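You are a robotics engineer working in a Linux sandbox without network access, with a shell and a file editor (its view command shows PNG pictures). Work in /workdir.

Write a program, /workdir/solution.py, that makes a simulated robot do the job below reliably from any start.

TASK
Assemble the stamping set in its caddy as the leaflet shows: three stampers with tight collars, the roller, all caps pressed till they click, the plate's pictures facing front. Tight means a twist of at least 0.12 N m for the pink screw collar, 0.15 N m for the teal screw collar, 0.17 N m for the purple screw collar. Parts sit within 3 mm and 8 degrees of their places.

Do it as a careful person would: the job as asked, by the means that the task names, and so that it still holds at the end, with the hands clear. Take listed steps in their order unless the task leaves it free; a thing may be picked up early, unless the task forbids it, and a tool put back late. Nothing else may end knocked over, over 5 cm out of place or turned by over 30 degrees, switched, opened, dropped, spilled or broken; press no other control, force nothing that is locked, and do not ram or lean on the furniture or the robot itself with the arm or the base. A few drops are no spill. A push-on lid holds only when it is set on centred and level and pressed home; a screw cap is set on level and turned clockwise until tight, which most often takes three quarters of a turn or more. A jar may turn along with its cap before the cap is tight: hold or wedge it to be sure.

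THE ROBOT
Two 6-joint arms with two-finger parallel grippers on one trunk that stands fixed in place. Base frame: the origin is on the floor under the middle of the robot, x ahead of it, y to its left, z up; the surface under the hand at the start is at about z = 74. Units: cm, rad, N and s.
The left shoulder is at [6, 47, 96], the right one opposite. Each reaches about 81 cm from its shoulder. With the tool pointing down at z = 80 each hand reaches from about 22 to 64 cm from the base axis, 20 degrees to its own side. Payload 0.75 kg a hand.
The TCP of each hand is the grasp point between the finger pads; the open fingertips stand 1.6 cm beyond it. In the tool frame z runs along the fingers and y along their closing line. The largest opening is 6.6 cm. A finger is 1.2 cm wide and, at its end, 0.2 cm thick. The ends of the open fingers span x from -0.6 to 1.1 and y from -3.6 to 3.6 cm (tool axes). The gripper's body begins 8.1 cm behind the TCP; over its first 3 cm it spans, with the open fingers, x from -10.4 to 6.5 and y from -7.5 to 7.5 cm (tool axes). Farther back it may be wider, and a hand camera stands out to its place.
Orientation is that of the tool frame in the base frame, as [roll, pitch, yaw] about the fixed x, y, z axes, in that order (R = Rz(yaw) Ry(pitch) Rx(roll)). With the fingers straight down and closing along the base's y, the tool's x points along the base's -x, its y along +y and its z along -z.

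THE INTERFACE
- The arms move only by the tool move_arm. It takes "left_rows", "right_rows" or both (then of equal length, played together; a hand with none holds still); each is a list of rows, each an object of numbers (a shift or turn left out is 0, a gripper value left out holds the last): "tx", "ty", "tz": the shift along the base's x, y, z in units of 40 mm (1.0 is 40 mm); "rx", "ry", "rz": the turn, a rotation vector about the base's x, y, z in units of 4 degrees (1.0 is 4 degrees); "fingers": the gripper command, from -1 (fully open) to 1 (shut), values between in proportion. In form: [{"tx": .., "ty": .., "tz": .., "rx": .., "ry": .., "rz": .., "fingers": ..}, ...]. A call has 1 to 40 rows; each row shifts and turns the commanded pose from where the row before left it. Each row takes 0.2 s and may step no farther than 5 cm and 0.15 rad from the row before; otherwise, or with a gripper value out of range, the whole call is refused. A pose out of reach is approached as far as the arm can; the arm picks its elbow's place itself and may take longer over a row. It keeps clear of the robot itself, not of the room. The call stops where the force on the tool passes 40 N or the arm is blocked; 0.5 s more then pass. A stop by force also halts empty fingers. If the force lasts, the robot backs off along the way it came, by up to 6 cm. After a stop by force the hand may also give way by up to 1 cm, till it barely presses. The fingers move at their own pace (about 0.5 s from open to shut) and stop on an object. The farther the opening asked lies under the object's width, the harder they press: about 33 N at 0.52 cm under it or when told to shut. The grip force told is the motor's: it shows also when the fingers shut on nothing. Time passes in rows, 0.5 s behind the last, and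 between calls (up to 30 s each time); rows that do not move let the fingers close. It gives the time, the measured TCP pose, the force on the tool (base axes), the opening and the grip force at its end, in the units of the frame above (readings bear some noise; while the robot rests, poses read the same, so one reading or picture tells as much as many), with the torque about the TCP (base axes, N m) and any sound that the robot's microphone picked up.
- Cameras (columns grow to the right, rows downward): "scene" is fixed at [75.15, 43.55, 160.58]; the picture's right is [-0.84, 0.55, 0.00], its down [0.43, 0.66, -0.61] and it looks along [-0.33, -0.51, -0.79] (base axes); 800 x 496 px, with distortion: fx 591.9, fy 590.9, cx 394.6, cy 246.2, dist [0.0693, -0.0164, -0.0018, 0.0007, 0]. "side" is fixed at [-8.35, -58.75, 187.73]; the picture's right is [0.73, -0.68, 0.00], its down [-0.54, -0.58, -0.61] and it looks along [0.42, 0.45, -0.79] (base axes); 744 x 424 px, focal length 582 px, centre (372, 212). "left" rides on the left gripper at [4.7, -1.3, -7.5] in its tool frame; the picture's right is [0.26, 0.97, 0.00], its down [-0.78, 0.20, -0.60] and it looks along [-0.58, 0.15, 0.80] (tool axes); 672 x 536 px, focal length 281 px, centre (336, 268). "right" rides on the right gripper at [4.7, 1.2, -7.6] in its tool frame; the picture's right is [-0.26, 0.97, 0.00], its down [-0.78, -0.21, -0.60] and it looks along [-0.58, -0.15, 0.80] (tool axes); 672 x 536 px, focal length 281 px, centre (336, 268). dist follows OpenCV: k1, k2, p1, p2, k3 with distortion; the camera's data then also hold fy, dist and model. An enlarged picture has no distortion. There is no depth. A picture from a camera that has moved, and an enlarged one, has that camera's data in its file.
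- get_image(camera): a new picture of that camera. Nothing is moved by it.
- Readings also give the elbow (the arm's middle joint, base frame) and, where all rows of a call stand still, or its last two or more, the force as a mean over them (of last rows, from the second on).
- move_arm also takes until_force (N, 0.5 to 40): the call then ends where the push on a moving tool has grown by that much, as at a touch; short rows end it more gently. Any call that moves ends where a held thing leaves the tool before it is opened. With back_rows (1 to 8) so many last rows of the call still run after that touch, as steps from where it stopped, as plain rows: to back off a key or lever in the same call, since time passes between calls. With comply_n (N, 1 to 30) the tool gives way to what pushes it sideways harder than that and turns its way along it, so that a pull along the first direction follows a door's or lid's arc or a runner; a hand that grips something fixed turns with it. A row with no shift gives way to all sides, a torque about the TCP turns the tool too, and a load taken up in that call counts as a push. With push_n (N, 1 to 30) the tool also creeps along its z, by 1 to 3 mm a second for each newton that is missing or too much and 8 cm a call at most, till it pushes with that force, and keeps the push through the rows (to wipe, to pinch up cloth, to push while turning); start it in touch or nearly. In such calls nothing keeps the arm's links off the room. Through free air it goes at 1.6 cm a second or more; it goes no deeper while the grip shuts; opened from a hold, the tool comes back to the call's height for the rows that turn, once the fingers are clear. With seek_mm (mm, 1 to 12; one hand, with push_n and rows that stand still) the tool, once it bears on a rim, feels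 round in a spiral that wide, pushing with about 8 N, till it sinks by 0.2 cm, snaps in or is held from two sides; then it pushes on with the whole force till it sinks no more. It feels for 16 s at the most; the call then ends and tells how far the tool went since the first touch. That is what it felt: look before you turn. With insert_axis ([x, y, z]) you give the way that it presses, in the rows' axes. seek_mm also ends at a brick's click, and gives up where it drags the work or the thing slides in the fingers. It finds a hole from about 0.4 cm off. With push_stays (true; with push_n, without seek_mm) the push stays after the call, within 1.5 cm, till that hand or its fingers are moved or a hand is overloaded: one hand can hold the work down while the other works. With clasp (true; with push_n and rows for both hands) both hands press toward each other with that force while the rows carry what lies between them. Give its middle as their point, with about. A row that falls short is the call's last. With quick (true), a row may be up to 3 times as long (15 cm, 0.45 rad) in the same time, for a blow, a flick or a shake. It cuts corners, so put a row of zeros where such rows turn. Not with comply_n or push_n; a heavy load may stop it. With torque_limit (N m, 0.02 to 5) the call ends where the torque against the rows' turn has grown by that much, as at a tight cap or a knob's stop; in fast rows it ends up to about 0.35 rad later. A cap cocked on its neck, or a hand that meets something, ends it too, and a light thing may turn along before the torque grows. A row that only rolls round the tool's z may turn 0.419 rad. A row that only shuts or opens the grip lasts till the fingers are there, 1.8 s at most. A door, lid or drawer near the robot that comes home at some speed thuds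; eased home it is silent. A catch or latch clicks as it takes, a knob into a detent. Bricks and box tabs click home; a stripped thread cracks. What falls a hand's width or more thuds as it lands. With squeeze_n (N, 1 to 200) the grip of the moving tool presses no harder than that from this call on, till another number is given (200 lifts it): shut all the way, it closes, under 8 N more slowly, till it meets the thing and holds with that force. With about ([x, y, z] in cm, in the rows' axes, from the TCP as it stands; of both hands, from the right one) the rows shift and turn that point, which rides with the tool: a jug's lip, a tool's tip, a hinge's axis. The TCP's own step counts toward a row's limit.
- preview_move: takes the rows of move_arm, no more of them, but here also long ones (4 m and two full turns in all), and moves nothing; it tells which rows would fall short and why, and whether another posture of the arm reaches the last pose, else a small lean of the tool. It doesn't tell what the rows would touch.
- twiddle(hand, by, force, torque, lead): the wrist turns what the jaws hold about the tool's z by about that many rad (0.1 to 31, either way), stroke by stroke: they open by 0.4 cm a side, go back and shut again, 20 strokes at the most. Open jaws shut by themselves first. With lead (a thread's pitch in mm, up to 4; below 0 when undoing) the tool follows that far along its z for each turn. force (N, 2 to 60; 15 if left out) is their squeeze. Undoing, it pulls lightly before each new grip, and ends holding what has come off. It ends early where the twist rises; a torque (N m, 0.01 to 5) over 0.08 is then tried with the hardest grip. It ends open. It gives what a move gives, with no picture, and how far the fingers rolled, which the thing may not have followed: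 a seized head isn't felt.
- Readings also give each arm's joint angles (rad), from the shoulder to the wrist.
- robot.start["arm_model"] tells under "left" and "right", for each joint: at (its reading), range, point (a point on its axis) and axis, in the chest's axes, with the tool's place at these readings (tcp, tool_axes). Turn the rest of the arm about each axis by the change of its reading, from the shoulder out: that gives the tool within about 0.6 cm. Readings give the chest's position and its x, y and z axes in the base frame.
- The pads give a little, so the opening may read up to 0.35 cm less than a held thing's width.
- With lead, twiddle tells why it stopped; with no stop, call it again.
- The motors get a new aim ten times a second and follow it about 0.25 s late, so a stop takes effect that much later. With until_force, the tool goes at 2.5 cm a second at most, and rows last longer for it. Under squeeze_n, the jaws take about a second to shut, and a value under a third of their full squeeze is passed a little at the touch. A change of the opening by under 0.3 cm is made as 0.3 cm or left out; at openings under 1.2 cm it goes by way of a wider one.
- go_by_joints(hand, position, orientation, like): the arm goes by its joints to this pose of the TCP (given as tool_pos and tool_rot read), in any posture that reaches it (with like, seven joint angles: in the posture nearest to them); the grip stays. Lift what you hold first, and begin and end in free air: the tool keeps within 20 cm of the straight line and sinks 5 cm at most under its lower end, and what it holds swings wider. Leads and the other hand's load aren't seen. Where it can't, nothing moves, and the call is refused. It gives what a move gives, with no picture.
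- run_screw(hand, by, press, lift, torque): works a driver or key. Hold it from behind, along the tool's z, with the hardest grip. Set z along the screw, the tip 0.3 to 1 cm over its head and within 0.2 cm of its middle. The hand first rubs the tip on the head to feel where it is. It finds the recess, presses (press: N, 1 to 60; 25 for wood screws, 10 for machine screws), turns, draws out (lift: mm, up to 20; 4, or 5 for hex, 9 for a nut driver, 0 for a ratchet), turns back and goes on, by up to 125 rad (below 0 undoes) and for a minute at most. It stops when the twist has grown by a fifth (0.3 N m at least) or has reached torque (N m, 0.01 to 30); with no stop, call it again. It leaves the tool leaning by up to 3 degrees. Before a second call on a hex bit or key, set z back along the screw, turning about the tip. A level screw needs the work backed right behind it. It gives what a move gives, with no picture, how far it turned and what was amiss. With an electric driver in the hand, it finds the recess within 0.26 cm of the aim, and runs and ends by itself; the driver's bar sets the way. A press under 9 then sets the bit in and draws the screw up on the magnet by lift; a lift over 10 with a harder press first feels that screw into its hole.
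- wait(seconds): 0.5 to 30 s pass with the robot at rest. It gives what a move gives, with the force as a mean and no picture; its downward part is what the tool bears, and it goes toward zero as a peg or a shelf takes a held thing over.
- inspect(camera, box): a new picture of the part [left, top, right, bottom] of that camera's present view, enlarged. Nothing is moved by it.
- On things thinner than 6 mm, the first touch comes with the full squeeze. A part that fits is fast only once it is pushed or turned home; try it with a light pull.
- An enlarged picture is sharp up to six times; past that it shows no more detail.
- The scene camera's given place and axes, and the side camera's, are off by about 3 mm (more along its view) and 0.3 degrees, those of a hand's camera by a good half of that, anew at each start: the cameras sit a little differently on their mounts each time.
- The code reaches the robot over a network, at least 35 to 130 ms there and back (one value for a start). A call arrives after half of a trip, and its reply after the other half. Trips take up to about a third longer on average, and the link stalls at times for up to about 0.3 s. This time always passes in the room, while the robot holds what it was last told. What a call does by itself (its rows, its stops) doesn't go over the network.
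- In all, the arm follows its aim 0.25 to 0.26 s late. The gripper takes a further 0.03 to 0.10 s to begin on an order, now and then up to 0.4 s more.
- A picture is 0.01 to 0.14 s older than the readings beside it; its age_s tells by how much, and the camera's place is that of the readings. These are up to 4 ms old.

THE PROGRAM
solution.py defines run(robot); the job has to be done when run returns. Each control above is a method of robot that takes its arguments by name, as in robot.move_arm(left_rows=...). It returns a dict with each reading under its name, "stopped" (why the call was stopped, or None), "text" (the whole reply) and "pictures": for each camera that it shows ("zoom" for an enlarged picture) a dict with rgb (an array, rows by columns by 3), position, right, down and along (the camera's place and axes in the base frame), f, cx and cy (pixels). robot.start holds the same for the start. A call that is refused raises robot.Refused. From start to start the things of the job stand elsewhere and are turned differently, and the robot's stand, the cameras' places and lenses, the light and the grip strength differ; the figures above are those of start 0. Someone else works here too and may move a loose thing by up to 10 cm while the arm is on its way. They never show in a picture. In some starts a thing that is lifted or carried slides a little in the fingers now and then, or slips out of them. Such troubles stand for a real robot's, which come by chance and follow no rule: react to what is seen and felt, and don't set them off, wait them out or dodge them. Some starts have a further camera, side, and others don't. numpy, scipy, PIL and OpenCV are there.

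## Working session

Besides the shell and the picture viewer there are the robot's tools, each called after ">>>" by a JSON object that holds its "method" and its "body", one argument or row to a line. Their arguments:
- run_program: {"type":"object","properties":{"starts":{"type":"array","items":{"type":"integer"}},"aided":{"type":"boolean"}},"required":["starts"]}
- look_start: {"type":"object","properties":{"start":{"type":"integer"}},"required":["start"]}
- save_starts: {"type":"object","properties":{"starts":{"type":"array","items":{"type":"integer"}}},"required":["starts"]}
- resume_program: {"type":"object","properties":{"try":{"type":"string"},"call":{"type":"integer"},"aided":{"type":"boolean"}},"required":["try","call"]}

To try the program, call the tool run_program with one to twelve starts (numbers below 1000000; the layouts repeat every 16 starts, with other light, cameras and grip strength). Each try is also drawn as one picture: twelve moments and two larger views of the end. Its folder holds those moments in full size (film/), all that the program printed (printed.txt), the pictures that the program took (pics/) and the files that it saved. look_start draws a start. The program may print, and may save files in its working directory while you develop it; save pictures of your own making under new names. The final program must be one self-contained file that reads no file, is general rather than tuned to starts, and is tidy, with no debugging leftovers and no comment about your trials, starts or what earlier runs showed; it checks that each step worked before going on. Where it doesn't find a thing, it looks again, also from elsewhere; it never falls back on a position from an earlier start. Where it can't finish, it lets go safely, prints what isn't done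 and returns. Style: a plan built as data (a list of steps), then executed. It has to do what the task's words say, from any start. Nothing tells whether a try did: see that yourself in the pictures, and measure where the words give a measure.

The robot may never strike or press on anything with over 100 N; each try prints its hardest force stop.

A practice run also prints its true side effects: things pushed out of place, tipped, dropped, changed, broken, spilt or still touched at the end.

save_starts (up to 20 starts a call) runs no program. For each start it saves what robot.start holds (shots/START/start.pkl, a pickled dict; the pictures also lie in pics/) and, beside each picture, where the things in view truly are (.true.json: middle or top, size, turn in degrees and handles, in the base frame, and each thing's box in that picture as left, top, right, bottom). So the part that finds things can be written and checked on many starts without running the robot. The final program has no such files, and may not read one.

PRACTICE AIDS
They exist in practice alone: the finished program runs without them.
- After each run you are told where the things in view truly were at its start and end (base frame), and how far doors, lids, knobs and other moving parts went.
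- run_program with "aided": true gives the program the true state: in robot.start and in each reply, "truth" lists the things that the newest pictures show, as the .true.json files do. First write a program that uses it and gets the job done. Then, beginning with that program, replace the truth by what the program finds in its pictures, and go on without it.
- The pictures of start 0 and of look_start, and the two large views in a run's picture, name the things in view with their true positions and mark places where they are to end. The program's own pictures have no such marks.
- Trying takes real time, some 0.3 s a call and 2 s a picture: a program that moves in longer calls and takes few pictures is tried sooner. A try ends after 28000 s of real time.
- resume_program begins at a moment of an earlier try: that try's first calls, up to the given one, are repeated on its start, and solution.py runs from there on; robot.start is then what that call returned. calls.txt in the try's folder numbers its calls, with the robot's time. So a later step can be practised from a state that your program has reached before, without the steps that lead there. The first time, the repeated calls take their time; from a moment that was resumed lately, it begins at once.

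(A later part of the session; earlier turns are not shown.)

```bash
cd /workdir && cat tmp/o1 tmp/o2 | cut -c1-250; wc runs/021_start1/log.txt; head -130 runs/021_start1/log.txt | cut -c1-170
```

```text
0 [53.5 -2. ] [70.92 -9.74]
    teal barrel: [l t45 az-39 cz-0.7 h4.4 c3.8 -> l t45 az-0 cz-0.7 c1.2 v0.0]
    pink collar: [r t45 az-15 cz-0.7 h1.1 c1.3 -> r t45 az75 cz-0.7 c5.5 v0.0]
    plate: [l t45 az-90 cz-0.7 h5.0 c0.3 -> l t45 az-85 cz-0.7 c5.1 v2.0]
    ['r t22 az95 cz-0.4 sw105', 'l t22 az0 cz-0.4 sw90', 'l t22 az-40 cz-0.4 sw75'] 20s
4 [53.5 -2. ] [73.78  0.99]
    pink collar: [r t38 az92 cz-0.6 h1.1 c1.2 -> r t38 az52 cz-0.6 c5.8 v0.0]
    plate: [l t45 az-90 cz-0.7 h5.0 c0.3 -> l t45 az-85 cz-0.7 c5.1 v2.0]
    ['r t22 az95 cz-0.4 sw105', 'l t22 az0 cz-0.4 sw90', 'l t22 az-40 cz-0.4 sw75'] 21s
6 [53.5 -2. ] [70.5  -3.18]
    teal barrel: [l t39 az-11 cz-0.6 h4.4 c0.9 -> l t41 az60 cz-0.6 c0.3 v10.0] [l t50 az-120 cz0.8 h4.4 c0.4 -> l t38 az0 cz-0.6 c0.5 v0.0]
    pink collar: [r t45 az-15 cz-0.7 h1.1 c1.3 -> r t45 az75 cz-0.7 c5.5 v0.0]
    handle: [r t25 az-20 cz-0.4 h3.4 c0.6 -> r t25 az-90 cz-0.4 c0.2 v9.7] [r t50 az90 cz0.8 h7.4 c0.5 -> r t30 az15 cz-0.5 c0.2 v0.0]
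    plate: [l t45 az-90 cz-0.7 h5.0 c0.3 -> l t45 az-85 cz-0.7 c5.1 v2.0]
    ['r t22 az95 cz-0.4 sw105', 'l t22 az0 cz-0.4 sw90', 'l t22 az-40 cz-0.4 sw75'] 66s
11 [53.5 -2. ] [69.75 -8.67]
    teal barrel: [l t48 az1 cz-0.7 h0.9 c1.0 -> l t48 az60 cz-0.7 c0.4 v10.0] [l t50 az-120 cz0.8 h4.4 c0.4 -> l t38 az0 cz-0.6 c0.5 v0.0]
    pink barrel: [l t41 az4 cz-0.6 h4.4 c1.0 -> l t41 az60 cz-0.6 c0.3 v10.0] [l t50 az-120 cz0.8 h4.4 c0.4 -> l t38 az0 cz-0.6 c0.5 v0.0]
    pink collar: [r t45 az-15 cz-0.7 h1.1 c1.3 -> r t45 az75 cz-0.7 c5.5 v0.0]
    plate: [l t45 az-90 cz-0.7 h5.0 c0.3 -> l t45 az-85 cz-0.7 c5.1 v2.0]
    ['r t22 az95 cz-0.4 sw105', 'l t22 az0 cz-0.4 sw90', 'l t22 az-40 cz-0.4 sw75'] 42s
12 [53.5 -2. ] [69.28  0.83]
    TROUBLE no grasp takes the teal barrel to its place
    pink collar: [r t45 az-15 cz-0.7 h1.1 c1.3 -> r t45 az75 cz-0.7 c5.5 v0.0]
    plate: [l t45 az-90 cz-0.7 h5.0 c0.3 -> l t45 az-85 cz-0.7 c5.1 v2.0]
    ['r t22 az95 cz-0.4 sw105', 'l t22 az0 cz-0.4 sw90', 'l t22 az-40 cz-0.4 sw75'] 32s
1 [48.5 -2. ] [68.94  3.99]
    pink jelly: [l t15 az-85 cz-0.0 h1.6 c3.7 -> l t2 az-120 cz-0.0 c0.0 v13.3] [l t47 az-120 cz0.7 h1.6 c1.2 -> l t53 az-98 cz-0.8 c2.3 v0.0]
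    plate: [l t38 az-90 cz-0.6 h5.0 c0.2 -> l t38 az-90 cz-0.6 c0.8 v0.0]
    ['r t10 az98 cz-0.2 sw105', 'l t22 az-41 cz-0.4 sw75', 'l t10 az-44 cz-0.2 sw90'] 59s
2 [48.5 -7. ] [ 65.26 -12.22]
    TROUBLE no grasp takes the teal barrel to its place
    plate: [r t23 az90 cz-0.4 h5.0 c0.1 -> r t23 az90 cz-0.4 c0.1 v0.0]
    ['r t10 az102 cz-0.2 sw105', 'r t22 az122 cz-0.4 sw75', 'l t16 az-40 cz-0.3 sw75'] 40s
3 [53.5 -7. ] [69.28 -1.18]
    plate: [r t30 az90 cz-0.5 h5.0 c0.1 -> r t30 az90 cz-0.5 c2.2 v0.0]
    ['r t10 az99 cz-0.2 sw105', 'r t28 az104 cz-0.5 sw60', 'l t28 az-36 cz-0.5 sw60'] 22s
  376  5051 27390 runs/021_start1/log.txt
 #47 survey 56s caddy [48.85 -2.89 77.2 ] leaflet [68.73  4.39]
    pink jelly [42.64 29.68 74.88] s0.63 az -100  err [-0.   -0.74 -0.02] tilt 100/99
    roll [ 47.45 -33.28  76.79] s0.86 az -100  err [ 0.2  -1.1  -0.41] tilt 0/0
    plate [ 32.21 -13.29  77.72] s0.82 az 29  err [-0.54 -0.9  -0.08] tilt 11/2
STEP 0 put purple barrel #47 t58
  grasp left tilt 29 az -131 camz -0.5 q [-0.62  0.49  1.9  -0.67  0.91  2.09] h4.4 rise 2.3 1 0.4s
  #52 locate s0.78 [32.67 15.57 77.44]  err [ 0.03 -0.14  0.04] tilt 0/0 dyaw -0
  grasp left tilt 30 az -131 camz -0.5 q [-0.61  0.5   1.9  -0.68  0.92  2.09] h4.4 rise 2.3 1 0.5s
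  #56 locate s0.75 [32.66 15.55 77.33]  err [ 0.01 -0.16 -0.07] tilt 1/0 dyaw -0
   #62 look left: not registered
  #62 held s0.82 sup0.74 w4.09 foot [2.6  0.06 4.68]  err [ 0.02 -0.22 -0.04] tilt 1/0 dyaw -0
  #64 held s0.77 sup0.69 w4.09 foot [2.61 0.07 4.68]  err [ 0.06 -0.21  0.01] tilt 1/1 dyaw -0
  place seat left tilt 31 az -75 camz -0.5 q [-0.84  0.98  0.92 -0.33  0.78  0.6 ]
  #68 held s0.64 sup0.51 w4.09 foot [2.62 0.05 4.65]  err [ 0.11 -0.09 -0.02] tilt 0/0 dyaw -0
  #77 held s0.64 sup0.50 w4.09 foot [2.63 0.04 4.63]  err [ 0.04 -0.13  0.04] tilt 0/0 dyaw 0
  #77 lower from [0.03 0.06 2.04] [-0.1  0.3  0.2]
  #81 lowered True [ 0.07 -0.11  0.01] F [ 5.8 -6.9  7.5]
  #86 placed purple barrel s0.73 sup0.66 moved [ 0.   -0.03  0.02]  err [ 0.03 -0.08  0.02] tilt 1/0 dyaw 0
  => truth [46.6, -5.3, 78.2] tilt 0 yaw 30.0 off seat [-0.  0. -0.]
STEP 1 put teal barrel #86 t142
  grasp left tilt 21 az -79 camz -0.4 q [-0.21  0.77  1.32 -0.43  0.94  1.36] h4.4 rise 2.3 1 0.3s
  #91 locate s0.73 [57.78 28.37 77.28]  err [ 0.04 -0.14 -0.12] tilt 1/0 dyaw -0
  grasp left tilt 23 az -81 camz -0.4 q [-0.2   0.77  1.33 -0.48  0.95  1.43] h4.4 rise 2.3 1 0.4s
  #95 locate s0.73 [57.75 28.47 77.21]  err [ 0.   -0.04 -0.19] tilt 2/0 dyaw -1
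   #101 look left: not registered
  #101 held s0.72 sup0.59 w3.22 foot [ 1.93 -0.07  5.05]  err [-0.01 -0.19 -0.15] tilt 1/1 dyaw -1
   #103 look left: not registered
  #103 held s0.76 sup0.64 w3.22 foot [ 1.97 -0.07  5.01]  err [ 0.02 -0.14 -0.17] tilt 2/2 dyaw -1
  place seat left tilt 23 az -87 camz -0.4 q [-0.75  0.88  1.08 -0.34  0.92  0.95]
  #107 held s0.66 sup0.66 w3.22 foot [ 2.02 -0.04  4.98]  err [-0.01 -0.17 -0.03] tilt 1/1 dyaw -0
  #116 held s0.70 sup0.69 w3.22 foot [ 2.04 -0.06  4.96]  err [-0.02 -0.24  0.03] tilt 0/2 dyaw -0
  #125 held s0.69 sup0.68 w3.22 foot [ 2.04 -0.04  4.97]  err [-0.02 -0.21  0.02] tilt 0/2 dyaw -0
  #125 lower from [-0.   -0.01  2.02] [ 0.  -0.4 -0. ]
  #129 lowered True [ 0.   -0.15 -0.01] F [ 4.9 -4.4 10.5]
  #134 placed teal barrel s0.76 sup0.70 moved [ 0.01 -0.07  0.06]  err [ 0.01 -0.11  0.06] tilt 1/0 dyaw -0
  => truth [46.6, 1.9, 78.2] tilt 0 yaw -90.0 off seat [ 0.  0. -0.]
STEP 2 put pink barrel #134 t211
  grasp left tilt 30 az -70 camz -0.5 q [-0.59  1.03  0.85 -0.4   0.87  0.8 ] h4.4 rise 2.3 1 0.1s
  #139 locate s0.94 [57.43  5.29 77.44]  err [-0.01 -0.03  0.04] tilt 0/0 dyaw -4
  grasp left tilt 30 az -73 camz -0.5 q [-0.57  1.03  0.84 -0.43  0.9   0.86] h4.4 rise 2.3 1 0.1s
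  #145 locate s0.88 [57.42  5.3  77.52]  err [-0.03 -0.01  0.12] tilt 0/0 dyaw 1
   #151 look left: not registered
  #151 held s0.86 sup0.78 w2.49 foot [ 2.67 -0.    4.64]  err [0.03 0.   0.11] tilt 0/0 dyaw 1
  #153 held s0.91 sup0.86 w2.49 foot [ 2.68 -0.01  4.63]  err [ 0.01 -0.04  0.15] tilt 1/0 dyaw 1
  place seat left tilt 30 az 11 camz -0.5 q [-0.92  0.76  1.35  0.62  0.88 -1.51]
  #157 held s0.78 sup0.74 w2.49 foot [2.7  0.03 4.64]  err [-0.04 -0.01  0.15] tilt 0/1 dyaw 1
  #166 held s0.84 sup0.85 w2.49 foot [2.71 0.03 4.84]  err [ 0.15  0.06 -0.02] tilt 2/0 dyaw 1
  #173 held s0.76 sup0.76 w2.49 foot [2.7  0.02 4.85]  err [0.18 0.02 0.03] tilt 0/3 dyaw 1
  #173 lower from [0.   0.03 2.13] [ 0.1 -0.4 -0. ]
  #178 lowered True [0.11 0.07 0.  ] F [ 0.9 -0.7  8.4]
  #183 placed pink barrel s0.78 sup0.74 moved [0.01 0.02 0.02]  err [0.1  0.05 0.02] tilt 2/0 dyaw 0
  => truth [46.6, 8.3, 78.2] tilt 0 yaw 150.0 off seat [ 0.  0. -0.]
STEP 3 put purple jelly #183 t282
  grasp left tilt 30 az 92 camz -0.5 q [-0.72  0.91  1.19  0.37  1.43 -2.49] h1.8 rise 2.3 1 0.5s
   #188 look left: not registered
  #188 locate s0.78 [45.98 21.24 76.09]  err [-0.06  0.03  0.09] tilt 0/0
  grasp left tilt 30 az 91 camz -0.5 q [-0.72  0.89  1.21  0.38  1.42 -2.48] h1.8 rise 2.3 1 0.5s
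     land 2 [ 0.03 -0.19  0.19] trim [-1.  8.  3.  2.  8. -5.]
   #194 look left: not registered
  #194 locate s0.77 [45.98 21.25 76.08]  err [-0.06  0.03  0.08] tilt 0/0
   #202 look left: not registered
  #202 held s0.75 sup0.94 w2.97 foot [1.19 0.04 2.52]  err [-0.05  0.11  0.01] tilt 1/1
   #204 look left: not registered
  #204 held s0.66 sup0.81 w2.97 foot [1.19 0.04 2.54]  err [-0.02  0.07  0.07] tilt 1/1
  place seat left tilt 30 az -74 camz -0.5 q [-0.85  0.96  0.88 -0.3   0.84  0.57]
  #208 held s0.62 sup0.94 w2.97 foot [1.18 0.01 2.53]  err [ 0.02 -0.06  0.09] tilt 1/1
  #208 placed purple barrel s0.78 sup0.79 moved [-0.01  0.01 -0.01]  err [ 0.02 -0.05  0.01] tilt 1/0 dyaw -0
  #215 held s0.69 sup0.93 w2.97 foot [1.2  0.01 2.51]  err [ 0.04 -0.08  0.08] tilt 0/1
  #215 placed purple barrel s0.63 sup0.71 moved [ 0.   -0.01  0.01]  err [ 0.02 -0.08  0.02] tilt 1/0 dyaw 0
  #215 lower from [-0.    0.03  1.21] [-0.3 -0.   0. ]
  #218 lowered True [0.02 0.02 0.04] F [-4.1  5.   9.7]
  #223 placed purple jelly s0.77 sup0.88 moved [0.03 0.04 0.04]  err [ 0.08 -0.07  0.11] tilt 0/0
  => truth [46.6, -5.3, 81.2] tilt 0 yaw 82.0 off seat [-0.04  0.12 -0.07]
STEP 4 put teal jelly #223 t344
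  grasp left tilt 22 az 72 camz -0.4 q [-0.77  0.48  2.02  0.45  0.86 -2.41] h1.8 rise 2.3 1 0.5s
   #228 look left: not registered
  #228 locate s0.69 [35.28 27.33 76.04]  err [0.03 0.01 0.04] tilt 2/0
  grasp left tilt 24 az 72 camz -0.4 q [-0.79  0.48  2.01  0.47  0.9  -2.47] h1.8 rise 2.3 1 0.5s
   #234 look left: not registered
  #234 locate s0.72 [35.26 27.32 76.05]  err [0.01 0.01 0.05] tilt 1/0
   #240 look left: not registered
  #240 held s0.83 sup0.85 w2.24 foot [1.21 0.04 2.45]  err [ 0.05 -0.05  0.07] tilt 1/1
   #242 look left: not registered
  #242 held s0.63 sup0.67 w2.21 foot [1.21 0.04 2.46]  err [0.09 0.01 0.03] tilt 1/1
  place seat left tilt 24 az -111 camz -0.4 q [-0.71  0.98  0.82 -0.43  1.21  1.3 ]
  #246 held s0.59 sup0.89 w2.21 foot [1.23 0.04 2.44]  err [ 0.02 -0.07  0.07] tilt 1/0
  #246 placed teal barrel s0.73 sup0.75 moved [-0.    0.01 -0.01]  err [-0.01 -0.07  0.05] tilt 1/0 dyaw -0
  #255 held s0.61 sup0.96 w2.21 foot [1.25 0.03 2.41]  err [-0.06 -0.04  0.08] tilt 0/0
  #255 placed teal barrel s0.59 sup0.65 moved [-0.   -0.01  0.  ]  err [-0.01 -0.1   0.05] tilt 1/0 dyaw -0
  #264 held s0.60 sup0.96 w2.21 foot [1.26 0.02 2.39]  err [-0.02  0.02  0.17] tilt 0/1
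  #264 placed teal barrel s0.60 sup0.67 moved [-0. -0.  0.]  err [-0.02 -0.1   0.05] tilt 1/0 dyaw -0
  #264 lower from [-0.    0.04  1.27] [0.1 0.2 0.1]
  #267 lowered True [0.09 0.03 0.04] F [ 6.2 -3.9  9.5]
  #272 placed teal jelly s0.73 sup0.94 moved [0.05 0.02 0.04]  err [0.03 0.   0.14] tilt 1/0
  => truth [46.6, 1.8, 81.2] tilt 0 yaw -58.0 off seat [ 0.03  0.02 -0.1 ]
STEP 5 put pink jelly #272 t422
  grasp left tilt 42 az -101 camz -0.7 q [-0.08  0.65  1.93 -0.98  0.94  2.38] h1.6 rise 2.9 66 9.1s
  #277 locate s0.95 [47.04 33.32 74.98]  err [0.1  0.01 0.08] tilt 99/99
  grasp left tilt 39 az 110 camz -0.6 q [-0.51  0.92  1.28  0.42  1.49 -2.62] h1.6 rise 2.8 66 0.1s
   #282 look left: not registered
  #282 locate s0.60 [46.82 33.46 74.85]  err [-0.12  0.14 -0.05] tilt 98/99
  grasp left tilt 38 az 106 camz -0.6 q [-0.52  0.89  1.34  0.44  1.43 -2.59] h1.6 rise 2.8 66 0.1s
   #288 look left: not registered
  #288 locate s0.64 [46.86 33.49 74.84]  err [-0.08  0.18 -0.06] tilt 98/99
   #294 look left: not registered
  #294 held s0.61 sup0.79 w1.82 foot [-0.87  0.04  1.79]  err [-0.07 -0.01 -0.02] tilt 99/99
   #296 look left: not registered
  #296 held s0.71 sup0.85 w1.82 foot [-0.89  0.05  1.8 ]  err [-0.08  0.07  0.03] tilt 98/99
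  place seat left tilt 61 az -112 camz 0.9 q [-0.42  0.94  1.24 -1.16  1.25 -1.07]
  #300 held s0.56 sup0.72 w1.82 foot [-0.88  0.04  1.77]  err [-0.06 -0.04  0.09] tilt 0/0
  #300 placed pink barrel s0.73 sup0.71 moved [-0. -0.  0.]  err [0.08 0.04 0.02] tilt 2/0 dyaw 0
  #305 held s0.47 sup0.70 w1.82 foot [-0.89  0.04  1.74]  err [-0.03 -0.06  0.09] tilt 1/0
  #305 placed pink barrel s0.60 sup0.56 moved [-0.01 -0.01  0.01]  err [0.04 0.   0.03] tilt 1/0 dyaw -0
  #312 held s0.57 sup0.85 w1.82 foot [-0.89  0.05  1.73]  err [-0.03  0.01  0.09] tilt 0/1
  #312 placed pink barrel s0.68 sup0.68 moved [-0.01 -0.01  0.01]  err [ 0.02 -0.05  0.03] tilt 1/0 dyaw -0
  #312 lower from [0.03 0.09 1.31] [ 0.2 -0.2  0.2]
  #315 lowered True [ 0.12 -0.04  0.22] F [-7.9  3.7 10. ]
  #320 placed pink jelly s0.46 sup0.76 moved [-0.02  0.05 -0.01]  err [-0.07 -0.01  0.08] tilt 1/0
  => truth [46.7, 8.3, 81.2] tilt 0 yaw 163.0 off seat [ 0.05  0.08 -0.08]
STEP 6 put purple collar #320 t502
  grasp right tilt 15 az -87 camz -0.3 q [ 0.75  0.65  1.66 -0.25  1.02  2.47] h1.1 rise 2.1 1 0.5s
   #328 look right: not registered
  #328 locate s0.93 [ 39.96 -22.08  75.65]  err [0.12 0.01 0.05] tilt 0/0
  grasp right tilt 15 az -91 camz -0.3 q [ 0.74  0.66  1.63 -0.23  1.06  2.51] h1.1 rise 2.1 1 0.6s
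   #332 look right: not registered
  #332 locate s0.93 [ 39.97 -22.12  75.64]  err [ 0.13 -0.03  0.04] tilt 0/0
   #338 look right: not registered
  #338 held s0.94 sup0.98 w4.65 foot [ 0.7  -0.    1.82]  err [0.16 0.02 0.05] tilt 1/0
   #340 look right: not registered
  #340 held s0.90 sup0.95 w4.65 foot [0.69 0.   1.81]  err [ 0.19 -0.06  0.1 ] tilt 2/1
```

View /workdir/runs/021_start1/film.png

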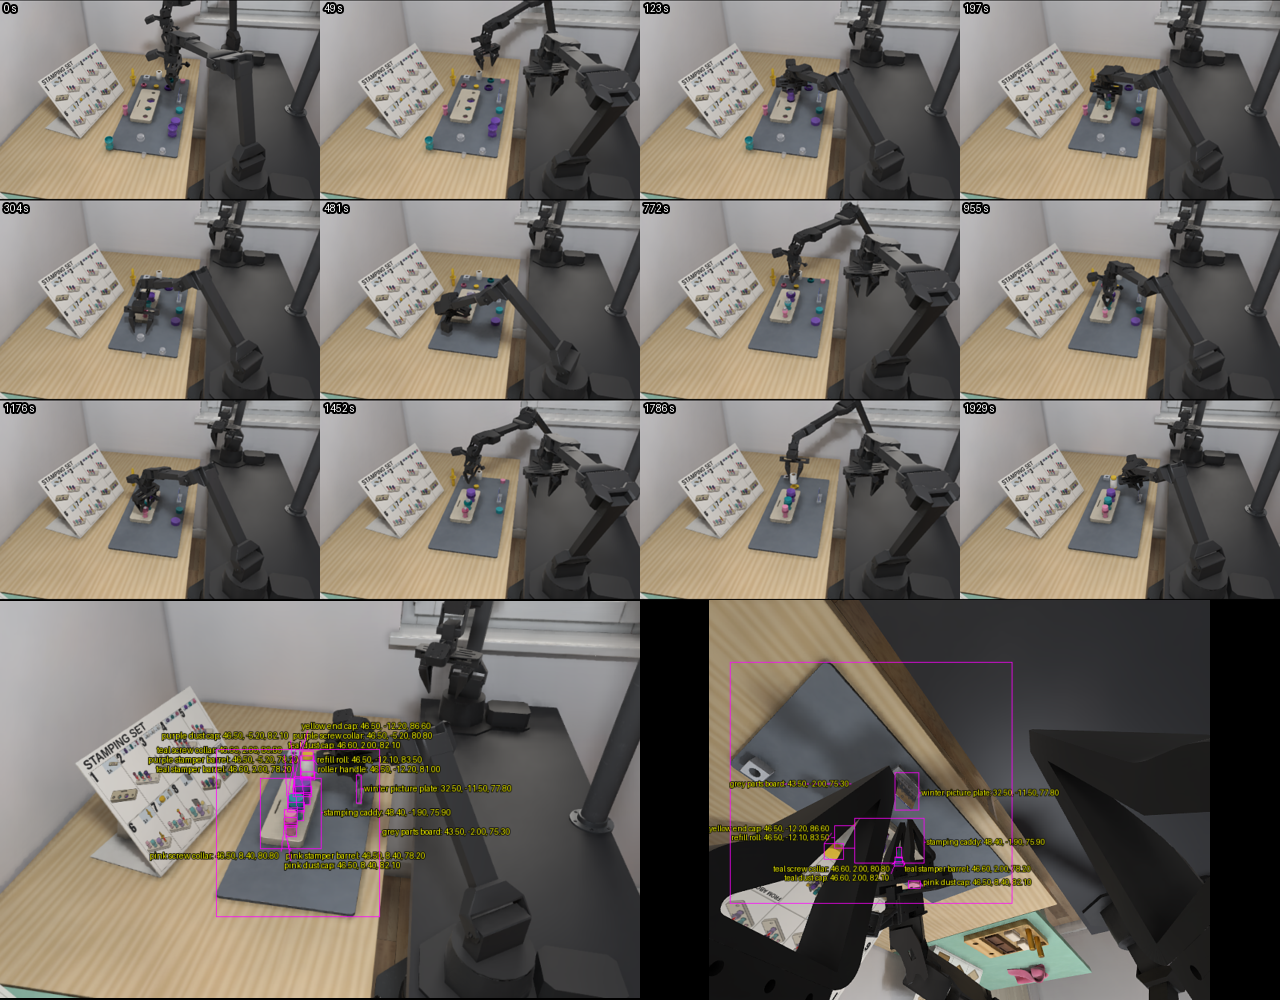

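```bash
cd /workdir && sed -n '131,400p' runs/021_start1/log.txt | grep -v "not registered\|locate\|grasp\| held \|place seat\|lower from" | cut -c1-135 | awk '/stroke/ && !/TIGHT/ {split($0,a," "); if (a[3]<700 && a[3]>200) next} {print}'; tail -22 runs/021_start1/log.txt | cut -c1-150
```

```text
  #344 placed purple barrel s0.70 sup0.98 moved [0.   0.02 0.01]  err [ 0.06 -0.02  0.03] tilt 1/0 dyaw 0
  #349 placed purple barrel s0.63 sup0.85 moved [ 0.01  0.   -0.01]  err [ 0.06 -0.02  0.02] tilt 1/0 dyaw 0
  #352 lowered True [0.05 0.02 0.04] F [ 0.4 -0.6  9.7]
  #358 placed purple collar s0.74 sup0.93 moved [-0.03 -0.   -0.01]  err [ 0.07 -0.02 -0.04] tilt 0/0
  => truth [46.6, -5.3, 81.4] tilt 0 yaw -24.0 off seat [-0.1   0.02  0.03]
STEP 7 tighten purple collar #358 t562
     land 2 [0.19 0.12 0.31] trim [ 1. -5. 18. -1. -7. -1.]
  #368 placed purple collar s0.61 sup0.65 moved [-0.06  0.09  0.04]  err [-0.    0.08  0.  ] tilt 1/0
     land 2 [ 0.01 -0.15 -0.01] trim [ 1. -0.  1.  0.  1.  0.]
  #377 stroke 165 w4.76 0.00 0.05 0.02 
  #435 stroke 795 w4.65 0.02 0.03 -0.00 -0.00 0.04 
  #448 stroke 900 w4.79 0.02 -0.01 0.07 0.02 0.04 0.03 0.07 
  #461 stroke 1005 w4.65 0.04 0.05 0.09 0.01 0.02 0.04 0.05 
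  #478 stroke 1098 w4.79 0.01 0.04 0.00 0.02 0.20 0.26 0.28 0.34 0.31 0.34 0.42 TIGHT
  #483 placed purple collar s0.73 sup0.86 moved [-0.05  0.02 -0.01]  err [0.03 0.01 0.01] tilt 1/0
  => truth [46.6, -5.3, 80.8] tilt 0 yaw 33.0 off seat [-0.09  0.02 -0.02]
STEP 8 put teal collar #483 t768
  #504 placed teal barrel s0.69 sup0.83 moved [ 0.01  0.02 -0.01]  err [ 0.   -0.03  0.04] tilt 0/0 dyaw -0
  #513 placed teal barrel s0.56 sup0.71 moved [ 0.01  0.01 -0.01]  err [ 0.02 -0.01  0.04] tilt 1/0 dyaw -0
  #516 lowered True [0.02 0.21 0.13] F [-2.5 -2.8  8.5]
  #522 placed teal collar s0.74 sup0.86 moved [ 0.01  0.01 -0.01]  err [ 0.02  0.02 -0.02] tilt 0/0
  => truth [46.6, 1.9, 81.4] tilt 0 yaw 25.0 off seat [-0.01 -0.01  0.01]
STEP 9 tighten teal collar #522 t830
  #535 placed teal collar s0.69 sup0.78 moved [ 0.02  0.01 -0.02]  err [ 0.04  0.03 -0.04] tilt 0/0
  #542 stroke 165 w3.95 -0.01 0.01 0.02 
  #598 stroke 795 w3.92 -0.00 0.01 0.04 0.00 0.01 
  #611 stroke 900 w3.98 0.03 -0.00 -0.04 -0.00 -0.02 0.02 0.05 
     land 2 [-0.03  0.26 -0.32] trim [ -4. -14.  30.   4. -24. -21.]
  #626 stroke 1005 w3.89 0.07 0.01 0.02 0.05 -0.02 0.02 -0.00 
     land 2 [-0.17  0.37 -0.47] trim [ -1. -17.  30.   1. -28. -16.]
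  #645 stroke 1110 w3.89 0.05 -0.01 0.02 0.05 0.16 0.24 0.33 0.26 0.21 0.12 0.19 
     land 2 [-0.17  0.29 -0.48] trim [ -3. -18.  30.   2. -29. -20.]
  #655 stroke 1128 w3.86 0.22 0.35 TIGHT
  #660 placed teal collar s0.59 sup0.62 moved [ 0.    0.04 -0.01]  err [ 0.02 -0.05  0.02] tilt 0/0
  => truth [46.6, 2.0, 80.8] tilt 0 yaw 81.0 off seat [-0.01  0.1  -0.04]
STEP 10 put pink collar #660 t1061
     land 2 [-0.08 -0.16 -0.08] trim [ 5. -4.  4. -9. -2. 11.]
     land 2 [-0.19 -0.02 -0.14] trim [  0.  -6.   9. -15. -11.  15.]
  #688 placed pink barrel s0.63 sup0.60 moved [-0.    0.02  0.01]  err [-0.   -0.09  0.04] tilt 0/0 dyaw -0
  #695 placed pink barrel s0.54 sup0.64 moved [0.02 0.02 0.02]  err [ 0.03 -0.03  0.06] tilt 1/0 dyaw -0
  #698 placed pink barrel s0.58 sup0.74 moved [0.   0.01 0.  ]  err [ 0.03 -0.02  0.06] tilt 1/0 dyaw -0
  #701 lowered True [-0.01  0.07  0.02] F [3.  1.8 9.9]
  #707 placed pink collar s0.82 sup0.97 moved [-0.05 -0.09  0.  ]  err [ 0.01 -0.08  0.02] tilt 1/0
  => truth [46.6, 8.4, 81.4] tilt 0 yaw -60.0 off seat [-0.07 -0.01 -0.01]
STEP 11 tighten pink collar #707 t1133
  #720 placed pink collar s0.83 sup0.94 moved [ 0.01 -0.03  0.01]  err [ 0.02 -0.12  0.02] tilt 1/0
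  #727 stroke 155 w3.14 -0.03 0.01 0.02 
  #783 stroke 785 w3.16 -0.00 -0.02 -0.02 -0.01 0.03 
  #796 stroke 890 w3.19 -0.03 -0.03 0.02 -0.01 -0.00 -0.00 0.04 
  #809 stroke 995 w3.19 -0.04 -0.01 -0.01 -0.03 -0.03 -0.02 0.02 
  #824 stroke 1100 w3.11 -0.01 -0.01 -0.01 -0.00 -0.00 0.14 0.03 
  #834 stroke 1148 w3.19 0.01 0.16 0.15 0.50 TIGHT
  #839 placed pink collar s0.76 sup0.84 moved [-0.05 -0.1  -0.  ]  err [ 0.1  -0.11  0.06] tilt 1/0
  => truth [46.5, 8.4, 80.8] tilt 0 yaw -31.0 off seat [-0.16 -0.   -0.06]
STEP 12 put purple cap #839 t1357
     land 2 [-0.27 -0.14 -0.32] trim [  1.  -8.  12.   9.  -4. -10.]
     land 2 [0.12 0.14 0.11] trim [ 2. -5. 20.  7. -2. -7.]
  #867 placed purple collar s0.58 sup0.83 moved [ 0.    0.02 -0.  ]  err [ 0.13 -0.07  0.01] tilt 1/0
  #874 placed purple collar s0.56 sup0.85 moved [0.03 0.   0.  ]  err [ 0.16 -0.06  0.02] tilt 1/0
  #877 lowered True [-0.05 -0.02 -0.  ] F [-3.8 -4.7  6.8]
  #882 placed purple cap s0.77 sup0.88 moved [-0.02 -0.    0.  ]  err [ 0.14 -0.06 -0.02] tilt 0/0
  => truth [46.5, -5.2, 82.3] tilt 0 yaw -74.0 off seat [-0.16  0.06  0.02]
STEP 13 press purple cap #882 t1424
   #895 move_arm   heard: snap
  #900 placed purple cap s0.89 sup0.99 moved [-0.03 -0.02 -0.01]  err [ 0.13 -0.08  0.  ] tilt 0/0
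  => truth [46.5, -5.2, 82.1] tilt 0 yaw -74.0 off seat [-0.16  0.06 -0.01]
STEP 14 put teal cap #900 t1449
     land 2 [ 0.07 -0.16  0.08] trim [ -0.  -9.  22.  -7. -14.  -1.]
  #926 placed teal collar s0.51 sup0.63 moved [ 0.02  0.03 -0.01]  err [ 0.14 -0.02  0.01] tilt 1/0
     land 4 [-0.1   0.11 -0.28] trim [  2. -13.  30.  -6. -14.  -2.]
  #935 placed teal collar s0.48 sup0.70 moved [-0.02 -0.06  0.01]  err [ 0.13 -0.09  0.02] tilt 0/0
  #938 placed teal collar s0.48 sup0.69 moved [-0.    0.01 -0.  ]  err [ 0.12 -0.07  0.01] tilt 0/0
  #941 lowered True [ 0.04 -0.02 -0.06] F [-9.3  9.7  5.7]
  #946 placed teal cap s0.84 sup0.91 moved [ 0.01  0.09 -0.02]  err [ 0.03 -0.07 -0.04] tilt 1/0
  => truth [46.6, 2.1, 82.3] tilt 0 yaw -128.0 off seat [-0.02  0.17  0.02]
STEP 15 press teal cap #946 t1515
   #957 move_arm   heard: snap
  #962 placed teal cap s0.85 sup0.97 moved [ 0.06 -0.01 -0.03]  err [ 0.1  -0.08 -0.02] tilt 1/0
  => truth [46.6, 2.0, 82.1] tilt 0 yaw -128.0 off seat [-0.02  0.07 -0.01]
STEP 16 put pink cap #962 t1537
  #988 placed pink collar s0.78 sup0.91 moved [-0.01  0.06  0.02]  err [ 0.09 -0.04  0.07] tilt 1/0
  #997 placed pink collar s0.71 sup0.95 moved [-0.   -0.01  0.  ]  err [ 0.09 -0.05  0.08] tilt 1/0
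  #1006 placed pink collar s0.68 sup0.89 moved [-0.    0.   -0.01]  err [ 0.09 -0.05  0.07] tilt 1/0
  #1011 placed pink collar s0.71 sup0.95 moved [ 0.    0.01 -0.  ]  err [ 0.09 -0.04  0.07] tilt 1/0
  #1014 lowered True [0.04 0.06 0.18] F [-2.4 -3.4  9.3]
  #1019 placed pink cap s0.79 sup0.92 moved [ 0.01 -0.03  0.  ]  err [ 0.1  -0.08  0.13] tilt 0/0
  => truth [46.5, 8.4, 82.2] tilt 0 yaw -116.0 off seat [-0.09  0.05 -0.13]
STEP 17 press pink cap #1019 t1627
   #1033 move_arm   heard: snap
  #1038 placed pink cap s0.85 sup0.97 moved [ 0.    0.06 -0.02]  err [0.09 0.03 0.04] tilt 1/0
  => truth [46.5, 8.4, 82.1] tilt 0 yaw -116.0 off seat [-0.09  0.05 -0.06]
STEP 18 put handle #1038 t1656
  #1082 lowered True [ 0.04 -0.01 -0.08] F [ 0.4  0.5 10.4]
  #1087 placed handle s0.92 sup0.95 moved [ 0.   -0.03  0.02]  err [ 0.12 -0.11  0.02] tilt 0/0
  => truth [46.5, -12.2, 81.0] tilt 0 yaw -15.0 off seat [-0.1  0.1 -0. ]
STEP 19 put roll #1087 t1730
  #1110 placed handle s0.83 sup0.88 moved [0.   0.02 0.02]  err [0.14 0.06 0.03] tilt 2/0
  #1119 placed handle s0.78 sup0.93 moved [-0.   -0.01 -0.  ]  err [ 0.15 -0.01  0.03] tilt 1/0
  #1128 lowered True [0.03 0.2  0.07] F [ 2.5  1.5 10.8]
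  #1133 placed roll s0.54 sup0.86 moved [-0.02  0.07  0.02]  err [ 0.12 -0.01  0.04] tilt 1/0
  => truth [46.5, -12.1, 83.5] tilt 0 yaw 104.0 off seat [-0.15  0.11 -0.03]
STEP 20 put end cap #1133 t1799
     land 2 [ 0.17 -0.06  0.16] trim [-0. -7. 20.  8. -4. -9.]
  #1156 placed handle s0.46 sup0.68 moved [-0.01  0.   -0.  ]  err [ 0.07 -0.07  0.03] tilt 0/0
  #1161 placed handle s0.38 sup0.68 moved [-0.  0.  0.]  err [ 0.07 -0.05  0.03] tilt 1/0
  #1163 lowered True [-0.07 -0.01 -0.1 ] F [-3.5 -3.9  8.3]
  #1168 placed end cap s0.95 sup0.97 moved [-0.05 -0.06 -0.03]  err [ 0.09 -0.06  0.1 ] tilt 0/0
  => truth [46.4, -12.2, 86.7] tilt 0 yaw 175.0 off seat [-0.14  0.   -0.13]
STEP 21 press end cap #1168 t1848
     land 3 [-0.06 -0.19 -0.18] trim [  4. -19.  30.  -5. -19.   8.]
   #1181 move_arm   heard: snap
  #1186 placed end cap s0.94 sup0.96 moved [ 0.04  0.01 -0.03]  err [0.09 0.01 0.1 ] tilt 0/0
  => truth [46.5, -12.2, 86.6] tilt 0 yaw 175.0 off seat [-0.04  0.   -0.13]
STEP 22 put plate #1186 t1873
 TROUBLE #1194 the plate is not where it was
 #1212 survey 11s caddy [48.85 -2.89 77.2 ] leaflet [68.73  4.39]
    plate [ 32.52 -13.11  77.86] s0.90 az 22  err [-0.32 -0.72  0.06] tilt 15/5
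STEP 22 put plate #1212 t1895
 TROUBLE #1217 the plate is not where it was
 #1235 survey 10s caddy [48.85 -2.89 77.2 ] leaflet [68.73  4.39]
    plate [ 32.49 -13.12  77.84] s0.91 az 19  err [-0.36 -0.73  0.04] tilt 15/5
STEP 22 put plate #1235 t1916
 TROUBLE #1240 the plate is not where it was
  #1161 lower from [-0.04 -0.02  0.91] [ 0.1 -0.   0.2]
  #1163 lowered True [-0.07 -0.01 -0.1 ] F [-3.5 -3.9  8.3]
  #1168 placed end cap s0.95 sup0.97 moved [-0.05 -0.06 -0.03]  err [ 0.09 -0.06  0.1 ] tilt 0/0
  => truth [46.4, -12.2, 86.7] tilt 0 yaw 175.0 off seat [-0.14  0.   -0.13]
STEP 21 press end cap #1168 t1848
     land 3 [-0.06 -0.19 -0.18] trim [  4. -19.  30.  -5. -19.   8.]
   #1181 move_arm   heard: snap
  #1186 placed end cap s0.94 sup0.96 moved [ 0.04  0.01 -0.03]  err [0.09 0.01 0.1 ] tilt 0/0
  => truth [46.5, -12.2, 86.6] tilt 0 yaw 175.0 off seat [-0.04  0.   -0.13]
STEP 22 put plate #1186 t1873
  grasp left tilt 36 az -103 camz -0.6 q [-1.    0.89  1.15 -0.68  0.74  0.91] h5.0 rise 2.8 4 0.2s
 TROUBLE #1194 the plate is not where it was
 #1212 survey 11s caddy [48.85 -2.89 77.2 ] leaflet [68.73  4.39]
    plate [ 32.52 -13.11  77.86] s0.90 az 22  err [-0.32 -0.72  0.06] tilt 15/5
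STEP 22 put plate #1212 t1895
  grasp left tilt 38 az -107 camz -0.6 q [-0.98  0.91  1.11 -0.72  0.8   0.87] h5.0 rise 2.8 4 0.2s
 TROUBLE #1217 the plate is not where it was
 #1235 survey 10s caddy [48.85 -2.89 77.2 ] leaflet [68.73  4.39]
    plate [ 32.49 -13.12  77.84] s0.91 az 19  err [-0.36 -0.73  0.04] tilt 15/5
STEP 22 put plate #1235 t1916
  grasp left tilt 37 az -108 camz -0.5 q [-0.98  0.92  1.1  -0.7   0.82  0.85] h5.0 rise 2.8 4 0.2s
 TROUBLE #1240 the plate is not where it was
```

```bash
cd /workdir; ls; wc -l src/*; cat build.py; ls runs | tail -5; nproc; free -g
```

```text
build.py
dev
pics
runs
shots
solution.py
src
start0
tmp
    93 src/10_geometry.py
   126 src/20_arm.py
   276 src/30_view.py
   155 src/35_caddy.py
   179 src/40_parts.py
   102 src/45_scene.py
   254 src/46_find.py
   221 src/50_hand.py
   210 src/55_planner.py
   185 src/60_rig.py
   328 src/70_work.py
  2129 total
import glob,sys
parts=[open(f).read() for f in sorted(glob.glob('/workdir/src/[0-9]*.py'))]
body=''.join(parts).rstrip()+'\n'
open('/workdir/dev/lib.py','w').write(body)
if len(sys.argv)>1:
    extra='' if sys.argv[1]=='final' else '\n\nCFG=dict(%s)\n'%(sys.argv[2] if len(sys.argv)>2 else '')+open(f'/workdir/dev/{sys.argv[1]}.py').read()
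    open('/workdir/solution.py','w').write(body+extra)
020_start25
020_start26
020_start28
020_start31
021_start1
2
               total        used        free      shared  buff/cache   available
Mem:               3           0           3           0           0           3
Swap:              0           0           0
```

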